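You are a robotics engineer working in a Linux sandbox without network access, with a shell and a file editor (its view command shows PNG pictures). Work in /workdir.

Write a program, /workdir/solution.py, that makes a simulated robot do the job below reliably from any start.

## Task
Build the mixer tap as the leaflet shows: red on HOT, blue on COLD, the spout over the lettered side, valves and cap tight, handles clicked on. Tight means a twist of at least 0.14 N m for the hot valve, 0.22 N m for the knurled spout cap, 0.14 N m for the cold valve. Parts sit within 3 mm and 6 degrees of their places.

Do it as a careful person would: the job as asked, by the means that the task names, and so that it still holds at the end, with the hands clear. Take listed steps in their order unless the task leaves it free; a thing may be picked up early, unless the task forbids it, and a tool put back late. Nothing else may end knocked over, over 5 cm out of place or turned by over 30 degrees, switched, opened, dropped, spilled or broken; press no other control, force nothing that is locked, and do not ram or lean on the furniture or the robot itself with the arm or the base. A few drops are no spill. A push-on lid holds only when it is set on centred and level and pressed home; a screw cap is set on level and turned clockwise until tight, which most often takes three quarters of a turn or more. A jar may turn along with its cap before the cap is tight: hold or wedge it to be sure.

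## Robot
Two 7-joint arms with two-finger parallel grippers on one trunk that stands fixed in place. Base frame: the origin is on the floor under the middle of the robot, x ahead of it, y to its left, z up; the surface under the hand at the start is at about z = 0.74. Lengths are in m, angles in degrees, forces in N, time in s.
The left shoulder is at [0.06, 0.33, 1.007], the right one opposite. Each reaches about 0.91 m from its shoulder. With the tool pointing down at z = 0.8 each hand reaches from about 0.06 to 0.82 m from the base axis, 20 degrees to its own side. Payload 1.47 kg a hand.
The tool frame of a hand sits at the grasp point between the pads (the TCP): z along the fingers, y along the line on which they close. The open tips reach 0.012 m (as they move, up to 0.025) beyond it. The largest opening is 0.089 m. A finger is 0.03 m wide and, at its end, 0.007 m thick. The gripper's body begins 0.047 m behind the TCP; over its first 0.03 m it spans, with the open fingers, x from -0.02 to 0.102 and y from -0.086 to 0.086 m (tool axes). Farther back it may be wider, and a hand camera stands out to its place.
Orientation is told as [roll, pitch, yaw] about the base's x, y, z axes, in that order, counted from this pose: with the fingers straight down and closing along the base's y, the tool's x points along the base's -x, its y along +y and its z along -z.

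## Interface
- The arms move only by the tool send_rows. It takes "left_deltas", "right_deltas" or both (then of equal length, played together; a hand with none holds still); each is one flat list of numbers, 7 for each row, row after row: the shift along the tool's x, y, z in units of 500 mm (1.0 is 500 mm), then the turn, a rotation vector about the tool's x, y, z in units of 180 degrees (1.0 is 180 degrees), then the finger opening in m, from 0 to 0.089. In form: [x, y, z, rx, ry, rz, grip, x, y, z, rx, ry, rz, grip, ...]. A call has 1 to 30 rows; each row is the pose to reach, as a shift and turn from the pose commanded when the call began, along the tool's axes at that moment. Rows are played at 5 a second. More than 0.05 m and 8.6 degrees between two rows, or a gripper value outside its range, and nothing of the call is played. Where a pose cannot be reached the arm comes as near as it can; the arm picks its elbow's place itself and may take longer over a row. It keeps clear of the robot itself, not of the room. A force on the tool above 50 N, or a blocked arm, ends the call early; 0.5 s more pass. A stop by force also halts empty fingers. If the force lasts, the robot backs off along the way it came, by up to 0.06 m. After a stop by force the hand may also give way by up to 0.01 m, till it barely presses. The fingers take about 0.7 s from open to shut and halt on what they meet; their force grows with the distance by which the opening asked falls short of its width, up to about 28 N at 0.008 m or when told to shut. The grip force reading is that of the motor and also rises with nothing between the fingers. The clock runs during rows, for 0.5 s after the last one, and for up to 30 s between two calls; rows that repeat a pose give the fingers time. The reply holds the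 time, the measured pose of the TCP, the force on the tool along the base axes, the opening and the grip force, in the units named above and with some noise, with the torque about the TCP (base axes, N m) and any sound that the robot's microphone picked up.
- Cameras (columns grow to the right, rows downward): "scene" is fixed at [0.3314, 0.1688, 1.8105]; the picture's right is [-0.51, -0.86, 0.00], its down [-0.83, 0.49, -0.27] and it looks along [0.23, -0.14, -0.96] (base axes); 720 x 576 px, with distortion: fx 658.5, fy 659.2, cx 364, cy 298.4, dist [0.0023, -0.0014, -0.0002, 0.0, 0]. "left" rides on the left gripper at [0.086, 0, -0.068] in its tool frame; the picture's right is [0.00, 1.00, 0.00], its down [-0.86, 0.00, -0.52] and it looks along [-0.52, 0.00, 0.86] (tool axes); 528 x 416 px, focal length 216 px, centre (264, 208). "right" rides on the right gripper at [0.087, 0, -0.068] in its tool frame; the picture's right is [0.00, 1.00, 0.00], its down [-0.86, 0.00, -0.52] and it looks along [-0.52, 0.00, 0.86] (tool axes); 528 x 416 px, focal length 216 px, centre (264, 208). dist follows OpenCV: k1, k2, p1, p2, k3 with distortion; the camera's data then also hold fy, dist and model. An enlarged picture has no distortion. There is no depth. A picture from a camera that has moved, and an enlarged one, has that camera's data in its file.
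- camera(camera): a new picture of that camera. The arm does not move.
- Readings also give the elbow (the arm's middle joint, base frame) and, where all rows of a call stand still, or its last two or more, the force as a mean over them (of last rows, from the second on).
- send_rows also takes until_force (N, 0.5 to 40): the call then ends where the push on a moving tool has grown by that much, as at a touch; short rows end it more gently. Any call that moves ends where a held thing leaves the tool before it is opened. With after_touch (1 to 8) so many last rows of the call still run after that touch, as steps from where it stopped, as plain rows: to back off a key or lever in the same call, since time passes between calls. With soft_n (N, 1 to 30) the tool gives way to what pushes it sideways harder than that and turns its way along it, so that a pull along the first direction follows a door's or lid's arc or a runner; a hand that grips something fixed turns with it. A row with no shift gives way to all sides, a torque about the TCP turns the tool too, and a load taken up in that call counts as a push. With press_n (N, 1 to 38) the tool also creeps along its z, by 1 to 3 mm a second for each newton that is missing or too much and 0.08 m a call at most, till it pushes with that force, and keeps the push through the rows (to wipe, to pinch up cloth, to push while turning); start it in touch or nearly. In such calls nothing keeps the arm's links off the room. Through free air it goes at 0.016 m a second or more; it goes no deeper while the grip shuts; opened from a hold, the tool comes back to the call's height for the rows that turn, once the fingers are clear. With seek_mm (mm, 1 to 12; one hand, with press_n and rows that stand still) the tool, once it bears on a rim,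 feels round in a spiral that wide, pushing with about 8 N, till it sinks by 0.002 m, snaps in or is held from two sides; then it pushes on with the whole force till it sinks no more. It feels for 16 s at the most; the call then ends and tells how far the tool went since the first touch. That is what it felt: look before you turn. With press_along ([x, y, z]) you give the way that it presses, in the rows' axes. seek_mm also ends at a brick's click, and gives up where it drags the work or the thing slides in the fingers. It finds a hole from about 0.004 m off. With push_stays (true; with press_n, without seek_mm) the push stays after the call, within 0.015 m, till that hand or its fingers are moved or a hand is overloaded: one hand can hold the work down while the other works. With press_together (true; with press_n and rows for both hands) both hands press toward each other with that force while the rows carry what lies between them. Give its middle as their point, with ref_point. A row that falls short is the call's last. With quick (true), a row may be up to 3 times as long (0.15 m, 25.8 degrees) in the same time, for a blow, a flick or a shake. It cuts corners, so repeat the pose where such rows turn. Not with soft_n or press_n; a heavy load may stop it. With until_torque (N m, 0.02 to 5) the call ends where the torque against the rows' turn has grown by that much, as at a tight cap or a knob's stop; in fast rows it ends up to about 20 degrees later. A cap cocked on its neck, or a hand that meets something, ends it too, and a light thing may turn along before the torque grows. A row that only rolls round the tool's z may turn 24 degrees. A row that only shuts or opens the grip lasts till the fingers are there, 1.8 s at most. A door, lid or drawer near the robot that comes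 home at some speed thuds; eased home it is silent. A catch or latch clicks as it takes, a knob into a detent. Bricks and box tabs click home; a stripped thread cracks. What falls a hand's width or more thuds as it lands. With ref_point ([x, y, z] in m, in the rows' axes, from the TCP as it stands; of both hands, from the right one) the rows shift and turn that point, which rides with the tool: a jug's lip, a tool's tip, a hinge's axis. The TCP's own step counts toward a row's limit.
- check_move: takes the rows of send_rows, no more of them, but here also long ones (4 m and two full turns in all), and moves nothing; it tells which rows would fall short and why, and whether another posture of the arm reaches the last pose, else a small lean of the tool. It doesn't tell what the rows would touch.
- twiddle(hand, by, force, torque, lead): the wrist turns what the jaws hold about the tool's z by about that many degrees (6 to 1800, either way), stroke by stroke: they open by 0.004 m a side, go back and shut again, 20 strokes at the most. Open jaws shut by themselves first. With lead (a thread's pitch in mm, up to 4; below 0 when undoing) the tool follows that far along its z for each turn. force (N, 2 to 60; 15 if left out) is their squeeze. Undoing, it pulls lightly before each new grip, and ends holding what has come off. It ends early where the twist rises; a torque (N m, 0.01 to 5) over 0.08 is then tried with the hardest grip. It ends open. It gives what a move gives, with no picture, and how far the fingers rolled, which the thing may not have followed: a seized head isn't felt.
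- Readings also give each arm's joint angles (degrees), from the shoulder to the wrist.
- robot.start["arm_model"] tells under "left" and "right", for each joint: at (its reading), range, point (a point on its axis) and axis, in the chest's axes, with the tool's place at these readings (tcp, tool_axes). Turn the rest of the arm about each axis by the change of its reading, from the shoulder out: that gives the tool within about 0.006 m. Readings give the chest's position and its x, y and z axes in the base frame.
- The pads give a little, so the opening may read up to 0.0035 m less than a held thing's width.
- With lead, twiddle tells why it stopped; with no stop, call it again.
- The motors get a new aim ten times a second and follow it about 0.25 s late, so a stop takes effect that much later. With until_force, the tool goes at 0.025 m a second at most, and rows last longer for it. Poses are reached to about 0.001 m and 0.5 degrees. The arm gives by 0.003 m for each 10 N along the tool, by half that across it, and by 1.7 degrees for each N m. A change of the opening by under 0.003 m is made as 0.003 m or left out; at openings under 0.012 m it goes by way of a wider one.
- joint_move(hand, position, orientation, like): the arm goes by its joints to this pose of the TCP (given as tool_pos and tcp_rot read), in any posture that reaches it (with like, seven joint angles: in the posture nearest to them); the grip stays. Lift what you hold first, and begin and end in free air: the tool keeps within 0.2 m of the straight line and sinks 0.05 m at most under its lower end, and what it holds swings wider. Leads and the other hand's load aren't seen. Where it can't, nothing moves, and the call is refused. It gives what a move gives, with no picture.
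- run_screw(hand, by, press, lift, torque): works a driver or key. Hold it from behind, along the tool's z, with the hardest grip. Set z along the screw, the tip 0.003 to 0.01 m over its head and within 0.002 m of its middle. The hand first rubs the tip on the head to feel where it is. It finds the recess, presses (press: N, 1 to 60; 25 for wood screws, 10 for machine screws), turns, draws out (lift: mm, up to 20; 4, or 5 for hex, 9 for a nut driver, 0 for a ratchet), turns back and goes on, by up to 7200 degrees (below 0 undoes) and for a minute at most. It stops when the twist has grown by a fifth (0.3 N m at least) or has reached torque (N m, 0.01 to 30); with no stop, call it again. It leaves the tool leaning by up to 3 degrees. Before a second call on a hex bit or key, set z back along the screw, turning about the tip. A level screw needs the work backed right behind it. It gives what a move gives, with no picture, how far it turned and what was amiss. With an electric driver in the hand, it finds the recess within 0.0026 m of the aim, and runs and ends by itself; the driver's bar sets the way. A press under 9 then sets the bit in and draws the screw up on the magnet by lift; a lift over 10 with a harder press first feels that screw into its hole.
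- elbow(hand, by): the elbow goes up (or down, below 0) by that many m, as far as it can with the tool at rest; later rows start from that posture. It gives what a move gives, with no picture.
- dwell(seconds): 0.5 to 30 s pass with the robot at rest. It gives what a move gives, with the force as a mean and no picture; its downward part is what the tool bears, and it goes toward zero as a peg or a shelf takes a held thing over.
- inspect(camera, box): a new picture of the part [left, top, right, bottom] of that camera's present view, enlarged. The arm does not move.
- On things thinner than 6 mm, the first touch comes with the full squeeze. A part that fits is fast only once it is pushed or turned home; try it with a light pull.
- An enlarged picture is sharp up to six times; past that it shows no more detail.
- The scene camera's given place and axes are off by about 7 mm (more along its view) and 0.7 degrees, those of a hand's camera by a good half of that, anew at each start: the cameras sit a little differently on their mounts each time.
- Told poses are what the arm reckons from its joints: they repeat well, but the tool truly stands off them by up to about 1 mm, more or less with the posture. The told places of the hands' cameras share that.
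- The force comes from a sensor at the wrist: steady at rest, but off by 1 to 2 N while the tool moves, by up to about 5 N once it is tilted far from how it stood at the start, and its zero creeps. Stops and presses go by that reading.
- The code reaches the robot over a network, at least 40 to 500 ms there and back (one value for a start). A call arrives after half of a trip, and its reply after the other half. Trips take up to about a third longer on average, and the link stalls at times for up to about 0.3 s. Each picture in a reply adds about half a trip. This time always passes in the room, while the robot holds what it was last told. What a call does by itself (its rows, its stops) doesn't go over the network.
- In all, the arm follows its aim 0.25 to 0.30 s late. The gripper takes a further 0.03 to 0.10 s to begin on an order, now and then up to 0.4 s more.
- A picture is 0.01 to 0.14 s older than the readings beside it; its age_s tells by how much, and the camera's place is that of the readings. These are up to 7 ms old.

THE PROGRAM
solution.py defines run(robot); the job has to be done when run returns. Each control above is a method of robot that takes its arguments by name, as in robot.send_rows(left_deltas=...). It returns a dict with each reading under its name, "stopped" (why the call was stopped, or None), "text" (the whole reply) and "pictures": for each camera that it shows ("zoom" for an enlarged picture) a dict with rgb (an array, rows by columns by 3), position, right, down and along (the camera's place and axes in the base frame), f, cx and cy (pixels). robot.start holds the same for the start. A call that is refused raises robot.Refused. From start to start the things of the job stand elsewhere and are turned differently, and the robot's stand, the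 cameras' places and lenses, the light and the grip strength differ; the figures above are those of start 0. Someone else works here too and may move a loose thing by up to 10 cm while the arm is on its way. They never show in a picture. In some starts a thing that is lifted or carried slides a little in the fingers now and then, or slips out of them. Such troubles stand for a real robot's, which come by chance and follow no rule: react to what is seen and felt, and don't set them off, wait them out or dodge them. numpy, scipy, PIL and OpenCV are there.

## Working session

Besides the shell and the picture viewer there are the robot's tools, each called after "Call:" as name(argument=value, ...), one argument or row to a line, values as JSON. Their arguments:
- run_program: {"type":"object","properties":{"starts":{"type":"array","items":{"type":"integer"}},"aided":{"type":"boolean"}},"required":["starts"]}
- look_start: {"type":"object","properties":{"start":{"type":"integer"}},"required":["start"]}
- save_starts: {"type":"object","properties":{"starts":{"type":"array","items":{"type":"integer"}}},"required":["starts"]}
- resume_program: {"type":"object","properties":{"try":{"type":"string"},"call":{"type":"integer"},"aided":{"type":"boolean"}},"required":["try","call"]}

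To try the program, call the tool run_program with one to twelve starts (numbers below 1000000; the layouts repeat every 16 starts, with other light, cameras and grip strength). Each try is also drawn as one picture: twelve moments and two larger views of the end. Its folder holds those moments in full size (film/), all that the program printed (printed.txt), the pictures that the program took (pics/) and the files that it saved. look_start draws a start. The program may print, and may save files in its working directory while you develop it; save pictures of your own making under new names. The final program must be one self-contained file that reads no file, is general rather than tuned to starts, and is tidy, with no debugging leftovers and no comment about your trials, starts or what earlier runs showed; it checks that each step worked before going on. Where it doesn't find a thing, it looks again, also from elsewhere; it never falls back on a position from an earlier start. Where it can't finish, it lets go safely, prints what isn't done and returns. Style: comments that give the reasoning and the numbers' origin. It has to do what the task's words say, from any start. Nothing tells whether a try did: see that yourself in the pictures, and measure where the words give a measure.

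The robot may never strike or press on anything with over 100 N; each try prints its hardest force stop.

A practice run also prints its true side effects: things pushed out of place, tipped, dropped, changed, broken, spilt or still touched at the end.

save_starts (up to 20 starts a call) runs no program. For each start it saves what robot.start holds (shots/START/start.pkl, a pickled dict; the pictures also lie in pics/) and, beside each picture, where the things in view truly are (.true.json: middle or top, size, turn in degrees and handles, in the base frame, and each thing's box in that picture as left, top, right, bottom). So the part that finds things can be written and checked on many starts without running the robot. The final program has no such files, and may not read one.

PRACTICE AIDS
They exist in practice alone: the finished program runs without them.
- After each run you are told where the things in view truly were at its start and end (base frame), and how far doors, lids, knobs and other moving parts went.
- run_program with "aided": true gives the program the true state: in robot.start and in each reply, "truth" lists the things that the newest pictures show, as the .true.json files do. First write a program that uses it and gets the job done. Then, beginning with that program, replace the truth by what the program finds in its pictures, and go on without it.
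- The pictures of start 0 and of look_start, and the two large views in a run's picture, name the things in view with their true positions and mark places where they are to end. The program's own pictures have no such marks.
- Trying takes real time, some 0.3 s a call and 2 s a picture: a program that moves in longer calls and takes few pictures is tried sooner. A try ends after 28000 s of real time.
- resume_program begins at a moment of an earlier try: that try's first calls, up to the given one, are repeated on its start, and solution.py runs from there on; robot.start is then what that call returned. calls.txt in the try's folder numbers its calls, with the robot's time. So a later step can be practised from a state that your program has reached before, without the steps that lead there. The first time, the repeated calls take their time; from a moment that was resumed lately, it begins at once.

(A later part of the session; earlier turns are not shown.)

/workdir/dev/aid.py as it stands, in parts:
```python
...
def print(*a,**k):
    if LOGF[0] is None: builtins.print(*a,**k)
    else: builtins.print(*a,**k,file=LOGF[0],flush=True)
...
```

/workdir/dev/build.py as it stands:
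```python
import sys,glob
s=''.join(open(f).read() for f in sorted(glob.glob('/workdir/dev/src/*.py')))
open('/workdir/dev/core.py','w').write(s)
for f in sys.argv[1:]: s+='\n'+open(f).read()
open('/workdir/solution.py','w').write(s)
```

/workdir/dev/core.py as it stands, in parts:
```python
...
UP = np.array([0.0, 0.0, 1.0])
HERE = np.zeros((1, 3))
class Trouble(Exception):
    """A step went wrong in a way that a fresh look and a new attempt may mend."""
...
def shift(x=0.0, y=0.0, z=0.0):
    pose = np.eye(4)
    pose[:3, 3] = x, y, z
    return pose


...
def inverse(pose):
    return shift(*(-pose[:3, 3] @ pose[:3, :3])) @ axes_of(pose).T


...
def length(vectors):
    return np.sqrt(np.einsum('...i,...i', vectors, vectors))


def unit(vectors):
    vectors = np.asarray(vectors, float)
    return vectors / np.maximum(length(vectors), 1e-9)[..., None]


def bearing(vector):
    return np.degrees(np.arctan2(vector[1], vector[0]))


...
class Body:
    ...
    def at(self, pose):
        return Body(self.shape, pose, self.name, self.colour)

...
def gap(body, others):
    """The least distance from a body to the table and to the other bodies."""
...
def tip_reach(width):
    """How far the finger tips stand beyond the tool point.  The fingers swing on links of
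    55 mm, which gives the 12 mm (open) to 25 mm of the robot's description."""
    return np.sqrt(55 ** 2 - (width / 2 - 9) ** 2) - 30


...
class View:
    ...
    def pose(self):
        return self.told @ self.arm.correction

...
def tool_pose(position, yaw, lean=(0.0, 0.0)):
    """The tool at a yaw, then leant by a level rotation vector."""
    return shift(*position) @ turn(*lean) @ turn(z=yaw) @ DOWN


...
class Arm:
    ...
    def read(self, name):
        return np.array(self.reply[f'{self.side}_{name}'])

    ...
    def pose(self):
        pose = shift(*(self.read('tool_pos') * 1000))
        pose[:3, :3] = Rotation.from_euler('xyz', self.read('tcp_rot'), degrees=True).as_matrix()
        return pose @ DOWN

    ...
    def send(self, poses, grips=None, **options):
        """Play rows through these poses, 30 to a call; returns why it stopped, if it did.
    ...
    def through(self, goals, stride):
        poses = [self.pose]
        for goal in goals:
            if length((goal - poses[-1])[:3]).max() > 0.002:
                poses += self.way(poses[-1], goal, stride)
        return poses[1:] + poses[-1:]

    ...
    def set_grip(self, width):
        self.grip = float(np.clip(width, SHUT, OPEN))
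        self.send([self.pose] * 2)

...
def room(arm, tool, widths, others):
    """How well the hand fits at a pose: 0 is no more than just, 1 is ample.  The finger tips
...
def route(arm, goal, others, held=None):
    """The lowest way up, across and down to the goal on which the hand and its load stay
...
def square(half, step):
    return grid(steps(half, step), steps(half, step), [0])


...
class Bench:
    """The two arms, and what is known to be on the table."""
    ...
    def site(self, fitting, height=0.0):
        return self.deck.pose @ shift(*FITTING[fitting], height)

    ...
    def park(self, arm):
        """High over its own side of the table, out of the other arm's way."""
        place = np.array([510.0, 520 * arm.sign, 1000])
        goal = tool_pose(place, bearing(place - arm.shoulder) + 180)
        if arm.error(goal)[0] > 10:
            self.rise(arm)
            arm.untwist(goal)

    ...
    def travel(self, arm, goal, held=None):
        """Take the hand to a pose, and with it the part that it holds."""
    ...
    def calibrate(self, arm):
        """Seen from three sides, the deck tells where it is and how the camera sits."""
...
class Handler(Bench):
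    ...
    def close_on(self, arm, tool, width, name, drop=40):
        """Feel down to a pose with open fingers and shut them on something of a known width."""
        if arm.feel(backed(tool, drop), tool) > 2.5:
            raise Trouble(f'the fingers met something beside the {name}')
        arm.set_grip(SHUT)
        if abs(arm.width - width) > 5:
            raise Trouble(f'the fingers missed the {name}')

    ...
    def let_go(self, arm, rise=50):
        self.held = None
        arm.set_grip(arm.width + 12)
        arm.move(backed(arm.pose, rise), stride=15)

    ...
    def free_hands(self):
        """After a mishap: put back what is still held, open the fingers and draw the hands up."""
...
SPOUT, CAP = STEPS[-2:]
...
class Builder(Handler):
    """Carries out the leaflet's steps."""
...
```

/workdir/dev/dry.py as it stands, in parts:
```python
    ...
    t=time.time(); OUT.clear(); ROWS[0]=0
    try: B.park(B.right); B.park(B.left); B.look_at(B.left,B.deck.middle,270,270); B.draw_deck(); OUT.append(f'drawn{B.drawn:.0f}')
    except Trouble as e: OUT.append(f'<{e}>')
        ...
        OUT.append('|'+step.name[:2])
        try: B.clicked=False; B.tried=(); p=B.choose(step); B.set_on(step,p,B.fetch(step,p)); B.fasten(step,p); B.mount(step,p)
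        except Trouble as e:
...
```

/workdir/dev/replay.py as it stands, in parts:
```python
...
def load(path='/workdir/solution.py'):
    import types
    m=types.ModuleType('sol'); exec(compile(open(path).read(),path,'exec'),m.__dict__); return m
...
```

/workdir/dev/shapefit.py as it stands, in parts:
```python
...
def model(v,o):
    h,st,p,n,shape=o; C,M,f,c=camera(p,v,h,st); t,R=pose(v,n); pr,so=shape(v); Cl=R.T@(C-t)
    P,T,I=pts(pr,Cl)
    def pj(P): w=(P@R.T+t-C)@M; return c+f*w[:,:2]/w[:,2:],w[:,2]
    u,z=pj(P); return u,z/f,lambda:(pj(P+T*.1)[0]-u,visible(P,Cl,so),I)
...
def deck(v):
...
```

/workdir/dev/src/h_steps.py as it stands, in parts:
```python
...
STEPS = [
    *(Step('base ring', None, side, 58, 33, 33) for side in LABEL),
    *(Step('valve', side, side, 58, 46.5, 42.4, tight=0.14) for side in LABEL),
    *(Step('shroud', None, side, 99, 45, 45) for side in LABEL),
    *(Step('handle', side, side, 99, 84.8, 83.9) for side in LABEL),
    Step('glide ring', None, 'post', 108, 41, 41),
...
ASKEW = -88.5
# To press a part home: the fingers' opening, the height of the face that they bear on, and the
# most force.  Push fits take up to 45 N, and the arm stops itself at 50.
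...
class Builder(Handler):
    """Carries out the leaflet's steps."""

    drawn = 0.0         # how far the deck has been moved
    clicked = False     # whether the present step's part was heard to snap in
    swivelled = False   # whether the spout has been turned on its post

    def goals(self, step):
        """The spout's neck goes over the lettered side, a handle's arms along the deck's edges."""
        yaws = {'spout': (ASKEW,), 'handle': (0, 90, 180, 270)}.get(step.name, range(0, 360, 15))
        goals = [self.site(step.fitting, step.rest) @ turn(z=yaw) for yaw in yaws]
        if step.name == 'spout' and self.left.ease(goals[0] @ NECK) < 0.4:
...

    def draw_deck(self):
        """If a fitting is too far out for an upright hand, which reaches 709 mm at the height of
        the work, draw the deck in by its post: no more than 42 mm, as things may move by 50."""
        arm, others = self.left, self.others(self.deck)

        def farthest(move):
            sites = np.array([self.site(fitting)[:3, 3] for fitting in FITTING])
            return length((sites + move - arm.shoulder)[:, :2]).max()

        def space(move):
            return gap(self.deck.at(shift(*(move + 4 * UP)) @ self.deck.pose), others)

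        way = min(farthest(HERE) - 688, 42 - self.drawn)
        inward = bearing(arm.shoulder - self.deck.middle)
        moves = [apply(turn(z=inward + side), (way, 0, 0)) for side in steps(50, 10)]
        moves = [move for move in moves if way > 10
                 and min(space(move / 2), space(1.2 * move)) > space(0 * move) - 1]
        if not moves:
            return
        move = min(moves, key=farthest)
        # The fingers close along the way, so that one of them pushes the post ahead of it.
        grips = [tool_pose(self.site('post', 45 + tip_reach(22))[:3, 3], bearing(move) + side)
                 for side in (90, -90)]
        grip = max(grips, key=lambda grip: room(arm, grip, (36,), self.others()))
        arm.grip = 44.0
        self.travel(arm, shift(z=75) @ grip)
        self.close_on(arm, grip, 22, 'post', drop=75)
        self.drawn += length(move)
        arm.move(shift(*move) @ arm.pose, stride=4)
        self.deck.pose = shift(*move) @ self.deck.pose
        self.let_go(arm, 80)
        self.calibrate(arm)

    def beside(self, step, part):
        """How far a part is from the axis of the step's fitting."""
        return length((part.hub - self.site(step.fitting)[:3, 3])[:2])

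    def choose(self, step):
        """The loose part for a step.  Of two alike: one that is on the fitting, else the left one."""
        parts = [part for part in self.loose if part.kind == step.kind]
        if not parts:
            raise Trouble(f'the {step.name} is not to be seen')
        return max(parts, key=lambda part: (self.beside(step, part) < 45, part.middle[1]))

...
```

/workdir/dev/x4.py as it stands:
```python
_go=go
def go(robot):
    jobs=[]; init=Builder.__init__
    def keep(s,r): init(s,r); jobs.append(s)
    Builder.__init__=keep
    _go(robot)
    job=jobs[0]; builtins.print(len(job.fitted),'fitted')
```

```bash
cd /workdir/dev; python3 - <<'EOF'
p='src/h_steps.py'; s=open(p).read()
old=s[s.index("    def draw_deck(self):"):s.index("    def beside(self")]
new='''    def draw_deck(self):
        """If a fitting is too far out, draw the deck in by its post.  Things may end 50 mm out of
        place, so it goes beyond 40 only if it must, and is pushed back once that fitting is done."""
        arm, others = self.left, self.others(self.deck)
        sites = np.array([self.site(step.fitting)[:3, 3] for step in STEPS if step not in self.fitted])

        def cost(move):
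            spare = REACH - length((sites + move - arm.shoulder)[:, :2]).max()
            return (2 * max(11 - spare, 0) + 0.5 * max(21 - spare, 0)
                    + max(length(self.drawn + move) - 40, 0) + 0.05 * length(move))

        def space(move):
            return gap(self.deck.at(shift(*(move + 4 * UP)) @ self.deck.pose), others)

        moves = sorted((move for move in square(80, 4) if cost(move) < cost(0 * move) - 5), key=cost)
        move = next((move for move in moves
                     if min(space(move / 2), space(1.2 * move)) > space(0 * move) - 1), None)
        if move is None or any(step.fitting == 'post' for step in self.fitted):
            return
        # If there is room the fingers close along the way, so that one pushes the post ahead of it.
        grips = [tool_pose(self.site('post', 45 + tip_reach(22))[:3, 3], bearing(move) + 90 + side + off)
                 for off in (0, -30, 30, -60, 60, 90) for side in (0, 180)]
        grip = max(grips, key=lambda grip: min(room(arm, grip, (36,), self.others()), 0.3))
        arm.grip = 44.0
        self.travel(arm, shift(z=75) @ grip)
        self.close_on(arm, grip, 22, 'post', drop=75)
        # The arm and the pads give by some 4 mm before the deck slides.
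        arm.move(shift(*(move + 4 * unit(move))) @ arm.pose, stride=4)
        self.deck.pose, self.drawn = shift(*move) @ self.deck.pose, self.drawn + move
        self.let_go(arm, 80)
        reckoned = self.deck.pose[:3, 3]
        self.calibrate(arm)
        self.drawn = self.drawn + self.deck.pose[:3, 3] - reckoned

'''
s=s.replace(old,new)
s=s.replace("    drawn = 0.0         # how far the deck has been moved","    drawn = HERE[0]     # how the deck has been moved")
s=s.replace("# To press a part home:","# How far from its shoulder an upright hand reaches at the height of the work, by the arm's model.\nREACH = 709\n# To press a part home:")
open(p,'w').write(s)
s=open('dry.py').read()
s=s.replace("OUT.append(f'drawn{B.drawn:.0f}')","OUT.append(f'drawn{length(B.drawn):.0f}')").replace("p=B.choose(step); B.set_on","p=B.choose(step); d=B.drawn; B.draw_deck(); OUT.extend([f'drawn{length(B.drawn):.0f}']*bool(length(d-B.drawn))); B.set_on")
open('dry.py','w').write(s)
EOF
cd ..; python3 dev/build.py; cd dev; (python3 dry.py 4 14 6 62 66 > /tmp/a.txt 2>&1 & python3 dry.py 78 84 94 72 10 > /tmp/b.txt 2>&1; wait); cat /tmp/a.txt /tmp/b.txt | cut -c1-290; grep -h "^#7[89] \|^#8[01] " ../runs/021_start94/log.txt; python3 - <<'EOF'
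import pickle
s,L=pickle.load(open('/workdir/runs/021_start94/log.pkl','rb'))
for n,k,r in L[76:81]: print(n,r.get('left_tool_pos'),r.get('left_wrist_force'),r.get('left_gripper_width'))
EOF
```

```text
4 12s 455s drawn39 |ba L7 |ba L10 |va L5/35 L6 |va R3/15em L7/47 L10 |sh L8 |sh R10 L10 |ha L5 |ha R9/12 L9 |gl L8 |sp R6/24 L6/11 |ca L10/24 L10
14 9s 420s !ease-0.52 drawn39 |ba L6 |ba R10 L7 |va L5/24 L5 |va L5/24 L10 |sh L7 |sh R10 L8 |ha L4 |ha R9 L7 |gl L10 |sp R7 L5/11 |ca L10
6 9s 398s !ease-0.09 drawn0 |ba L10 |ba L10 |va L3n L3/35 L10 |va R8/35 L8 |sh L10 |sh R10 L7 |ha L9 |ha L3 |gl L10 |sp R10 L6/11 |ca L10
deck [726. 141.] -79 62 11s 434s !ease-0.52 drawn59 |ba L9 |ba R10 L7 |va L10/15 L5/35 L10 |va R6/35 L6 |sh L8 |sh R10 L7 |ha <no way to grip the handle> |ha R9 L5 |gl drawn36 L10 |sp R7 L6/11 |ca L9
deck [676. 160.] -54 66 12s 416s drawn32 |ba L10 |ba L8 |va L9/15 L5/24 L10 |va R10/15 L5/45 L7 |sh L10 |sh L3 |ha L10 |ha L6 |gl L10 |sp R5 L6/11 |ca L10
deck [710.  98.] -145 78 9s 445s !ease-0.52 drawn61 |ba L6 |ba R10 L10 |va L5/35 L5 |va R3/35 L10 |sh L6 |sh R10 L10 |ha L3 |ha drawn40 R9 L10 |gl L10 |sp R7 L5/11 |ca L10
deck [696. 133.] -163 84 11s 449s drawn51 |ba L5 |ba L10 |va L5/35 L4 |va R4/24 L9 |sh L7 |sh R10 L10 |ha L3 |ha drawn39 R9/12 L9 |gl L8 |sp R5/12 L4/11 |ca L10/12 L10
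deck [718.  97.] 170 94 9s 457s !ease-0.52 drawn85 |ba drawn90 L5 |ba R10 L10 |va L5/35 L4 |va L5/24 L10 |sh L6 |sh R10 L10 |ha L3 |ha drawn39 R9 L10 |gl L10 |sp R7 L5/11 |ca L10
deck [667.  80.] 105 72 10s 432s !ease-0.21 drawn16 |ba L8 |ba L10 |va L9/15 R7/35 L7 |va L4/45 L10 |sh L8 |sh R9 L10 |ha L6 |ha R10 L8 |gl L10 |sp R9 L4/11 |ca L10
10 9s 410s !ease-0.49 drawn0 |ba L8 |ba L8 |va L3/15em L6/56 L10 |va L4/24 L6 |sh L10 |sh R10 L7 |ha L10 |ha R10 L5 |gl L10 |sp R5 L6/11 |ca L10
send_rows [0.6585, 0.0437, 0.81] [-1.8, 0.5, 1.1] 0.022
send_rows [0.6247, 0.0574, 0.8096] [11.9, -6.7, -0.1] 0.0217
send_rows [0.6247, 0.0573, 0.8095] [0.0, -0.1, 0.0] 0.0336
send_rows [0.621, 0.0608, 0.8899] [0.0, -0.2, -0.1] 0.0336
send_rows [0.5735, 0.0226, 0.9824] [0.1, -0.1, 0.0] 0.0889
```

```bash
cd /workdir/dev; sed -i 's/give by some 4 mm before the deck slides/give by some 5 mm before the deck slides/; s/move + 4 \* unit(move)/move + 5 * unit(move)/' src/h_steps.py; python3 - <<'EOF'
import pickle,glob,numpy as np
for r in sorted(glob.glob('/workdir/runs/0*/log.pkl')):
    try: s,L=pickle.load(open(r,'rb'))
    except Exception: continue
    for i,(n,k,x) in enumerate(L):
        st=x.get('stopped') or ''
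        if 'left the tool' in st:
            side='left' if 'left_deltas' in k else 'right'
            j=i-1
            while j>0 and not (L[j][1].get(side+'_deltas') and L[j][1][side+'_deltas'][-1]==0 and (j==0 or [q for q in L[:j] if q[1].get(side+'_deltas')][-1][1][side+'_deltas'][-1]>0)): j-=1
            g=L[j][2]
            print(r[14:-8],i-j,f"dt={x['t']-g['t']:.1f}",'w',round(g[side+'_gripper_width']*1000),'moved',((np.array(x[side+'_tool_pos'])-g[side+'_tool_pos'])*1000).round().astype(int).tolist(),st[11:18])
EOF
```

```text
016_start14 2 dt=7.3 w 18 moved [-301, 208, 38] row 24 
017_start35 2 dt=3.8 w 30 moved [19, -178, 30] row 6 (
017_start35 2 dt=2.8 w 56 moved [1, 0, 21] row 1 (
017_start47 2 dt=3.5 w 52 moved [34, 63, 93] row 5 (
018_start56 2 dt=2.9 w 26 moved [39, 88, 93] row 5 (
018_start59 2 dt=2.9 w 40 moved [-48, 109, 41] row 5 (
019_start66 2 dt=2.7 w 52 moved [21, 65, 92] row 4 (
019_start66 2 dt=3.0 w 56 moved [-13, -16, 118] row 4 (
019_start67 2 dt=2.8 w 26 moved [45, 85, 93] row 6 (
020_start83 2 dt=2.9 w 40 moved [10, -18, 117] row 4 (
020_start84 1 dt=1.5 w 56 moved [0, 0, 18] row 3 (
020_start87 2 dt=2.8 w 52 moved [0, 0, 117] row 4 (
020_start87 2 dt=2.8 w 52 moved [1, 1, 109] row 3 (
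020_start87 2 dt=2.9 w 41 moved [0, -1, 133] row 4 (
021_start89 2 dt=5.0 w 30 moved [22, 8, 31] row 16 
```

```bash
cd /workdir/dev; cat > x7.py <<'EOF'
# stress: drop some of the later parts once on their way; far decks are drawn further
import random, os
REACH=685
DROP={random.choice(STEPS[4:6]),random.choice(STEPS[6:8]),SPOUT}|({CAP} if random.random()<.6 else set()); CUR=[None]
_travel=Bench.travel
def _trav(s,arm,goal,held=None):
    if held and CUR[0] in DROP and (arm is s.left or random.random()<.4):
        DROP.discard(CUR[0]); s.park(s.right if arm is s.left else s.left)
        rows=arm.through(route(arm,goal,s.others(held),held),40.); k=random.randint(2,max(2,min(len(rows),random.choice((5,8,40)))))
        before=inverse(arm.pose)@held.pose
        arm.send(rows[:k]+rows[k:k+3],[0.]*k+[arm.width+8]*len(rows[k:k+3]))
        held.pose=arm.pose@before
        arm.set_grip(arm.width+4); arm.move(shift(z=30)@arm.pose); arm.set_grip(0)
        print(f'DROP {held.name} at',(rows[min(k,len(rows))-1]@before)[:3,3].round().tolist())
        raise Trouble('forced drop')
    return _travel(s,arm,goal,held)
Bench.travel=_trav
_inst0=Builder.install
def _inst1(s,step,*a,**k):
    if any(t.fitting==step.fitting and t not in s.fitted for t in STEPS[:STEPS.index(step)]): return True
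    CUR[0]=step; ok=_inst0(s,step,*a,**k)
    if not ok: print('FAILED',step)
    return True
Builder.install=_inst1
_rec=Builder.recover
def _rec1(s,step,attempt):
    if attempt>4: s.free_hands(); raise Trouble('capped')
    return _rec(s,step,attempt)
Builder.recover=_rec1
EOF
cd ..; python3 dev/build.py dev/aid.py dev/aid2.py dev/x4.py dev/x7.py
```

```text
(no output)
```

Call:
run_program(
  starts=[96,98,100,102,103,105,107,110],
)

```text
start 96: the program ran to its end; ended at 2165 s after 937 calls; force stops 0; side effects: tap nut was dropped, not set down; tap spout was dropped, not set down; tap handle cold was dropped, not set down; tap shroud cold was dropped, not set down; picture: runs/022_start96/film.png
truly, at the start (base frame, m): marble tap deck middle [0.596, 0.082, 0.794], turned -5.0 degrees; chrome base ring middle [0.534, 0.325, 0.75], turned -96.0 degrees; chrome shroud middle [0.551, 0.494, 0.762], turned -96.0 degrees; chrome base ring middle [0.534, -0.129, 0.75], turned -82.0 degrees; chrome shroud middle [0.557, -0.298, 0.762], turned -82.0 degrees; white glide ring middle [0.638, 0.405, 0.748], turned -96.0 degrees; swan neck spout middle [0.673, -0.257, 0.779], turned 8.0 degrees; hot valve middle [0.498, 0.479, 0.757], turned -96.0 degrees; hot cross handle middle [0.629, 0.316, 0.758], turned -96.0 degrees; cold valve middle [0.511, -0.2, 0.757], turned 156.0 degrees; cold cross handle middle [0.629, -0.117, 0.758], turned -82.0 degrees; knurled spout cap middle [0.646, 0.49, 0.755], turned -96.0 degrees; second tap tray middle [0.621, -0.209, 0.753], turned -82.0 degrees; first tap tray middle [0.618, 0.407, 0.747], turned -96.0 degrees
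truly, at the end (base frame, m): marble tap deck middle [0.596, 0.082, 0.794], turned -5.0 degrees; chrome base ring middle [0.51, 0.104, 0.779], turned -116.0 degrees; chrome shroud middle [0.509, 0.103, 0.803], turned -145.0 degrees; chrome base ring middle [0.685, 0.087, 0.779], turned -72.0 degrees; chrome shroud middle [0.685, 0.088, 0.803], turned -25.0 degrees; white glide ring middle [0.598, 0.095, 0.785], turned -146.0 degrees; swan neck spout middle [0.591, 0.042, 0.825], turned -7.0 degrees; hot valve middle [0.509, 0.103, 0.81], turned 166.0 degrees; hot cross handle middle [0.509, 0.103, 0.838], turned -94.0 degrees; cold valve middle [0.684, 0.088, 0.81], turned -31.0 degrees; cold cross handle middle [0.684, 0.088, 0.838], turned 174.0 degrees; knurled spout cap middle [0.597, 0.096, 0.846], turned -147.0 degrees; first tap tray middle [0.618, 0.407, 0.747], turned -96.0 degrees; second tap tray middle [0.62, -0.209, 0.753], turned -82.0 degrees
11 fitted

start 98: the program ran to its end; ended at 1316 s after 632 calls; force stops 0; side effects: tap spout was dropped, not set down; tap handle cold was dropped, not set down; tap shroud cold was dropped, not set down; picture: runs/022_start98/film.png
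truly, at the start (base frame, m): marble tap deck middle [0.615, 0.229, 0.794], turned -15.0 degrees; chrome base ring middle [0.577, 0.415, 0.75], turned -85.0 degrees; chrome shroud middle [0.544, 0.573, 0.762], turned -95.0 degrees; chrome base ring middle [0.568, -0.014, 0.75], turned -96.0 degrees; chrome shroud middle [0.551, -0.183, 0.762], turned -96.0 degrees; white glide ring middle [0.664, 0.513, 0.748], turned -85.0 degrees; swan neck spout middle [0.673, -0.17, 0.779], turned -6.0 degrees; hot valve middle [0.542, 0.497, 0.757], turned 22.0 degrees; hot cross handle middle [0.672, 0.423, 0.758], turned -85.0 degrees; cold valve middle [0.539, -0.079, 0.758], turned -62.0 degrees; cold cross handle middle [0.662, -0.023, 0.758], turned -96.0 degrees; knurled spout cap middle [0.657, 0.598, 0.755], turned -85.0 degrees; second tap tray middle [0.634, -0.111, 0.753], turned -96.0 degrees; first tap tray middle [0.644, 0.511, 0.747], turned -85.0 degrees
truly, at the end (base frame, m): marble tap deck middle [0.615, 0.229, 0.794], turned -15.0 degrees; chrome base ring middle [0.533, 0.266, 0.779], turned -86.0 degrees; chrome shroud middle [0.534, 0.265, 0.803], turned -125.0 degrees; chrome base ring middle [0.703, 0.219, 0.779], turned -66.0 degrees; chrome shroud middle [0.704, 0.219, 0.803], turned -68.0 degrees; white glide ring middle [0.619, 0.243, 0.785], turned -101.0 degrees; swan neck spout middle [0.605, 0.19, 0.825], turned -15.0 degrees; hot valve middle [0.533, 0.266, 0.81], turned -25.0 degrees; hot cross handle middle [0.533, 0.266, 0.838], turned -105.0 degrees; cold valve middle [0.703, 0.22, 0.81], turned -24.0 degrees; cold cross handle middle [0.703, 0.22, 0.838], turned -105.0 degrees; knurled spout cap middle [0.618, 0.243, 0.846],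 turned -127.0 degrees; first tap tray middle [0.644, 0.511, 0.747], turned -85.0 degrees
11 fitted

start 100: the program ran to its end; ended at 5427 s after 1518 calls; force stops 0; side effects: none; picture: runs/022_start100/film.png
truly, at the start (base frame, m): marble tap deck middle [0.688, 0.168, 0.794], turned 151.0 degrees; chrome base ring middle [0.63, 0.422, 0.75], turned -90.0 degrees; chrome shroud middle [0.601, 0.579, 0.762], turned -102.0 degrees; chrome base ring middle [0.63, -0.022, 0.75], turned -90.0 degrees; chrome shroud middle [0.63, -0.192, 0.762], turned -90.0 degrees; white glide ring middle [0.725, 0.512, 0.748], turned -90.0 degrees; swan neck spout middle [0.75, -0.167, 0.779], turned 0.0 degrees; hot valve middle [0.443, 0.436, 0.753], turned 84.0 degrees; hot cross handle middle [0.725, 0.422, 0.758], turned -90.0 degrees; cold valve middle [0.628, -0.137, 0.757], turned 97.0 degrees; cold cross handle middle [0.725, -0.022, 0.758], turned -90.0 degrees; knurled spout cap middle [0.725, 0.597, 0.755], turned -90.0 degrees; second tap tray middle [0.705, -0.112, 0.753], turned -90.0 degrees
truly, at the end (base frame, m): marble tap deck middle [0.656, 0.176, 0.794], turned 148.0 degrees; chrome base ring middle [0.723, 0.118, 0.779], turned -108.0 degrees; chrome shroud middle [0.722, 0.117, 0.803], turned -150.0 degrees; chrome base ring middle [0.574, 0.211, 0.779], turned -77.0 degrees; chrome shroud middle [0.574, 0.211, 0.803], turned 6.0 degrees; white glide ring middle [0.648, 0.164, 0.785], turned -107.0 degrees; swan neck spout middle [0.526, 0.087, 0.755], turned 70.0 degrees; hot valve middle [0.723, 0.118, 0.81], turned -26.0 degrees; hot cross handle middle [0.723, 0.118, 0.838], turned -122.0 degrees; cold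 valve middle [0.574, 0.211, 0.81], turned -11.0 degrees; cold cross handle middle [0.574, 0.211, 0.838], turned -122.0 degrees; knurled spout cap middle [0.725, 0.597, 0.755], turned -90.0 degrees; first tap tray middle [0.705, 0.512, 0.747], turned -90.0 degrees
9 fitted

start 102: the program ran to its end; ended at 3562 s after 1355 calls; force stops 0; side effects: none; picture: runs/022_start102/film.png
truly, at the start (base frame, m): marble tap deck middle [0.692, 0.201, 0.794], turned -107.0 degrees; chrome base ring middle [0.557, 0.433, 0.75], turned -95.0 degrees; chrome shroud middle [0.572, 0.603, 0.762], turned -95.0 degrees; chrome base ring middle [0.58, -0.022, 0.75], turned -90.0 degrees; chrome shroud middle [0.58, -0.192, 0.762], turned -90.0 degrees; white glide ring middle [0.66, 0.515, 0.748], turned -95.0 degrees; swan neck spout middle [0.7, -0.167, 0.779], turned 0.0 degrees; hot valve middle [0.486, 0.478, 0.756], turned 70.0 degrees; hot cross handle middle [0.652, 0.425, 0.758], turned -95.0 degrees; cold valve middle [0.451, -0.034, 0.753], turned 149.0 degrees; cold cross handle middle [0.675, -0.022, 0.758], turned -90.0 degrees; knurled spout cap middle [0.667, 0.599, 0.755], turned -95.0 degrees; second tap tray middle [0.655, -0.112, 0.753], turned -90.0 degrees
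truly, at the end (base frame, m): marble tap deck middle [0.691, 0.201, 0.794], turned -107.0 degrees; chrome base ring middle [0.731, 0.281, 0.779], turned -111.0 degrees; chrome shroud middle [0.731, 0.281, 0.803], turned -130.0 degrees; chrome base ring middle [0.679, 0.112, 0.779], turned -80.0 degrees; chrome shroud middle [0.679, 0.112, 0.803], turned -93.0 degrees; white glide ring middle [0.705, 0.197, 0.786], turned -127.0 degrees; swan neck spout middle [0.652, 0.212, 0.824], turned -107.0 degrees; hot valve middle [0.731, 0.28, 0.81], turned -15.0 degrees; hot cross handle middle [0.731, 0.28, 0.838], turned -107.0 degrees; cold valve middle [0.679, 0.112, 0.81], turned 64.0 degrees; cold cross handle middle [0.807, 0.241, 0.757], turned -88.0 degrees; knurled spout cap middle [0.404, -0.103, 0.759], turned 129.0 degrees; first tap tray middle [0.64, 0.517, 0.747], turned -95.0 degrees
9 fitted

start 103: the program ran to its end; ended at 3289 s after 1237 calls; force stops 0; side effects: none; picture: runs/022_start103/film.png
truly, at the start (base frame, m): marble tap deck middle [0.597, 0.205, 0.794], turned 53.0 degrees; chrome base ring middle [0.58, 0.422, 0.75], turned -90.0 degrees; chrome shroud middle [0.39, 0.437, 0.758], turned -34.0 degrees; chrome base ring middle [0.58, -0.022, 0.75], turned -90.0 degrees; chrome shroud middle [0.58, -0.192, 0.762], turned -90.0 degrees; white glide ring middle [0.675, 0.512, 0.748], turned -90.0 degrees; swan neck spout middle [0.7, -0.167, 0.779], turned 0.0 degrees; hot valve middle [0.38, 0.552, 0.753], turned -67.0 degrees; hot cross handle middle [0.675, 0.422, 0.758], turned -90.0 degrees; cold valve middle [0.452, -0.048, 0.753], turned -19.0 degrees; cold cross handle middle [0.675, -0.022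, 0.758], turned -90.0 degrees; knurled spout cap middle [0.675, 0.597, 0.755], turned -90.0 degrees
truly, at the end (base frame, m): marble tap deck middle [0.597, 0.205, 0.794], turned 53.0 degrees; chrome base ring middle [0.533, 0.143, 0.779], turned -117.0 degrees; chrome shroud middle [0.533, 0.143, 0.803], turned -77.0 degrees; chrome base ring middle [0.64, 0.283, 0.779], turned -60.0 degrees; chrome shroud middle [0.64, 0.283, 0.803], turned -19.0 degrees; white glide ring middle [0.586, 0.214, 0.785], turned -119.0 degrees; swan neck spout middle [0.629, 0.181, 0.825], turned 52.0 degrees; hot valve middle [0.532, 0.144, 0.81], turned 87.0 degrees; hot cross handle middle [0.532, 0.144, 0.838], turned -128.0 degrees; cold valve middle [0.639, 0.283, 0.81], turned -18.0 degrees; cold cross handle middle [0.639, 0.283, 0.838], turned -37.0 degrees; knurled spout cap middle [0.586, 0.214, 0.846], turned -143.0 degrees; first tap tray middle [0.655, 0.512, 0.747], turned -90.0 degrees
11 fitted

start 105: the program ran to its end; ended at 2621 s after 1126 calls; force stops 0; side effects: none; picture: runs/022_start105/film.png
truly, at the start (base frame, m): marble tap deck middle [0.581, 0.195, 0.794], turned -38.0 degrees; chrome base ring middle [0.566, 0.433, 0.75], turned -96.0 degrees; chrome shroud middle [0.552, 0.645, 0.762], turned 63.0 degrees; chrome base ring middle [0.57, -0.027, 0.75], turned -91.0 degrees; chrome shroud middle [0.569, -0.197, 0.762], turned -91.0 degrees; white glide ring middle [0.67, 0.513, 0.748], turned -96.0 degrees; swan neck spout middle [0.689, -0.173, 0.779], turned -1.0 degrees; hot valve middle [0.487, 0.452, 0.753], turned -9.0 degrees; hot cross handle middle [0.661, 0.423, 0.758], turned -96.0 degrees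; cold valve middle [0.496, -0.052, 0.756], turned 80.0 degrees; cold cross handle middle [0.665, -0.028, 0.758], turned -91.0 degrees; knurled spout cap middle [0.678, 0.597, 0.755], turned -96.0 degrees; second tap tray middle [0.645, -0.117, 0.753], turned -91.0 degrees
truly, at the end (base frame, m): marble tap deck middle [0.581, 0.195, 0.794], turned -38.0 degrees; chrome base ring middle [0.52, 0.261, 0.779], turned -119.0 degrees; chrome shroud middle [0.521, 0.26, 0.803], turned 9.0 degrees; chrome base ring middle [0.659, 0.152, 0.779], turned -62.0 degrees; chrome shroud middle [0.659, 0.152, 0.803], turned -48.0 degrees; white glide ring middle [0.59, 0.206, 0.786], turned -103.0 degrees; swan neck spout middle [0.557, 0.161, 0.824], turned -36.0 degrees; hot valve middle [0.52, 0.261, 0.81], turned -18.0 degrees; hot cross handle middle [0.52, 0.261, 0.838], turned -127.0 degrees; cold valve middle [0.659, 0.152, 0.81], turned 42.0 degrees; cold cross handle middle [0.659, 0.152, 0.838], turned -38.0 degrees; knurled spout cap middle [0.678, 0.597, 0.755], turned -96.0 degrees; first tap tray middle [0.65, 0.515, 0.747], turned -96.0 degrees
10 fitted

start 107: the program ran to its end; ended at 4801 s after 1632 calls; force stops 0; side effects: none; picture: runs/022_start107/film.png
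truly, at the start (base frame, m): marble tap deck middle [0.656, 0.234, 0.794], turned -158.0 degrees; chrome base ring middle [0.58, 0.422, 0.75], turned -90.0 degrees; chrome shroud middle [0.364, 0.474, 0.758], turned -113.0 degrees; chrome base ring middle [0.58, -0.022, 0.75], turned -90.0 degrees; chrome shroud middle [0.58, -0.192, 0.762], turned -90.0 degrees; white glide ring middle [0.675, 0.512, 0.748], turned -90.0 degrees; swan neck spout middle [0.7, -0.167, 0.779], turned 0.0 degrees; hot valve middle [0.552, 0.597, 0.757], turned 50.0 degrees; hot cross handle middle [0.675, 0.422, 0.758], turned -90.0 degrees; cold valve middle [0.451, -0.05, 0.753], turned 174.0 degrees; cold cross handle middle [0.675, -0.022, 0.758], turned -90.0 degrees; knurled spout cap middle [0.675, 0.597, 0.755], turned -90.0 degrees; second tap tray middle [0.655, -0.112, 0.753], turned -90.0 degrees; first tap tray middle [0.655, 0.512, 0.747], turned -90.0 degrees
truly, at the end (base frame, m): marble tap deck middle [0.633, 0.235, 0.794], turned -160.0 degrees; chrome base ring middle [0.72, 0.251, 0.779], turned -101.0 degrees; chrome shroud middle [0.72, 0.251, 0.803], turned 105.0 degrees; chrome base ring middle [0.555, 0.192, 0.779], turned -71.0 degrees; chrome shroud middle [0.555, 0.191, 0.803], turned -33.0 degrees; white glide ring middle [0.638, 0.221, 0.786], turned -131.0 degrees; swan neck spout middle [0.617, 0.273, 0.824], turned -159.0 degrees; hot valve middle [0.72, 0.252, 0.81], turned 25.0 degrees; hot cross handle middle [0.72, 0.252, 0.838], turned -70.0 degrees; cold valve middle [0.555, 0.191, 0.81], turned 71.0 degrees; cold cross handle middle [0.555, 0.191, 0.838], turned -70.0 degrees; knurled spout cap middle [0.675, 0.597, 0.755], turned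 -90.0 degrees; first tap tray middle [0.655, 0.512, 0.747], turned -90.0 degrees
10 fitted

start 110: the program ran to its end; ended at 3134 s after 1102 calls; force stops 0; side effects: none; picture: runs/022_start110/film.png
truly, at the start (base frame, m): marble tap deck middle [0.655, 0.056, 0.794], turned -165.0 degrees; chrome base ring middle [0.597, 0.279, 0.75], turned -82.0 degrees; chrome shroud middle [0.486, 0.448, 0.758], turned 78.0 degrees; chrome base ring middle [0.63, -0.172, 0.75], turned -90.0 degrees; chrome shroud middle [0.63, -0.342, 0.762], turned -90.0 degrees; white glide ring middle [0.678, 0.382, 0.748], turned -82.0 degrees; swan neck spout middle [0.75, -0.317, 0.779], turned 0.0 degrees; hot valve middle [0.575, 0.451, 0.757], turned 142.0 degrees; hot cross handle middle [0.691, 0.293, 0.758], turned -82.0 degrees; cold valve middle [0.472, -0.198, 0.753], turned 165.0 degrees; cold cross handle middle [0.725, -0.172, 0.758], turned -90.0 degrees; knurled spout cap middle [0.666, 0.466, 0.755], turned -82.0 degrees; second tap tray middle [0.705, -0.262, 0.753], turned -90.0 degrees; teal t-shirt middle [0.963, -0.361, 0.772], its own corners (two of the hem, then the upper outer ends) [[0.884, -0.365, 0.741], [0.956, -0.357, 0.741], [1.012, -0.459, 0.741], [0.908, -0.284, 0.741]], the middle of its top edge [1.047, -0.383, 0.745], 21% lying open
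truly, at the end (base frame, m): marble tap deck middle [0.622, 0.07, 0.794], turned -168.0 degrees; chrome base ring middle [0.712, 0.076, 0.779], turned -101.0 degrees; chrome shroud middle [0.711, 0.075, 0.803], turned -20.0 degrees; chrome base ring middle [0.539, 0.038, 0.779], turned -34.0 degrees; chrome shroud middle [0.539, 0.039, 0.803], turned -48.0 degrees; white glide ring middle [0.626, 0.057, 0.786], turned -131.0 degrees; swan neck spout middle [0.612, 0.111, 0.824], turned -166.0 degrees; hot valve middle [0.711, 0.075, 0.81], turned -176.0 degrees; hot cross handle middle [0.711, 0.075, 0.838], turned -78.0 degrees; cold valve middle [0.539, 0.038, 0.81], turned 153.0 degrees; cold cross handle middle [0.539, 0.038, 0.838], turned -78.0 degrees; knurled spout cap middle [0.666, 0.466, 0.755], turned -82.0 degrees; first tap tray middle [0.659, 0.379, 0.747], turned -82.0 degrees; second tap tray middle [0.705, -0.262, 0.753], turned -90.0 degrees
10 fitted
```

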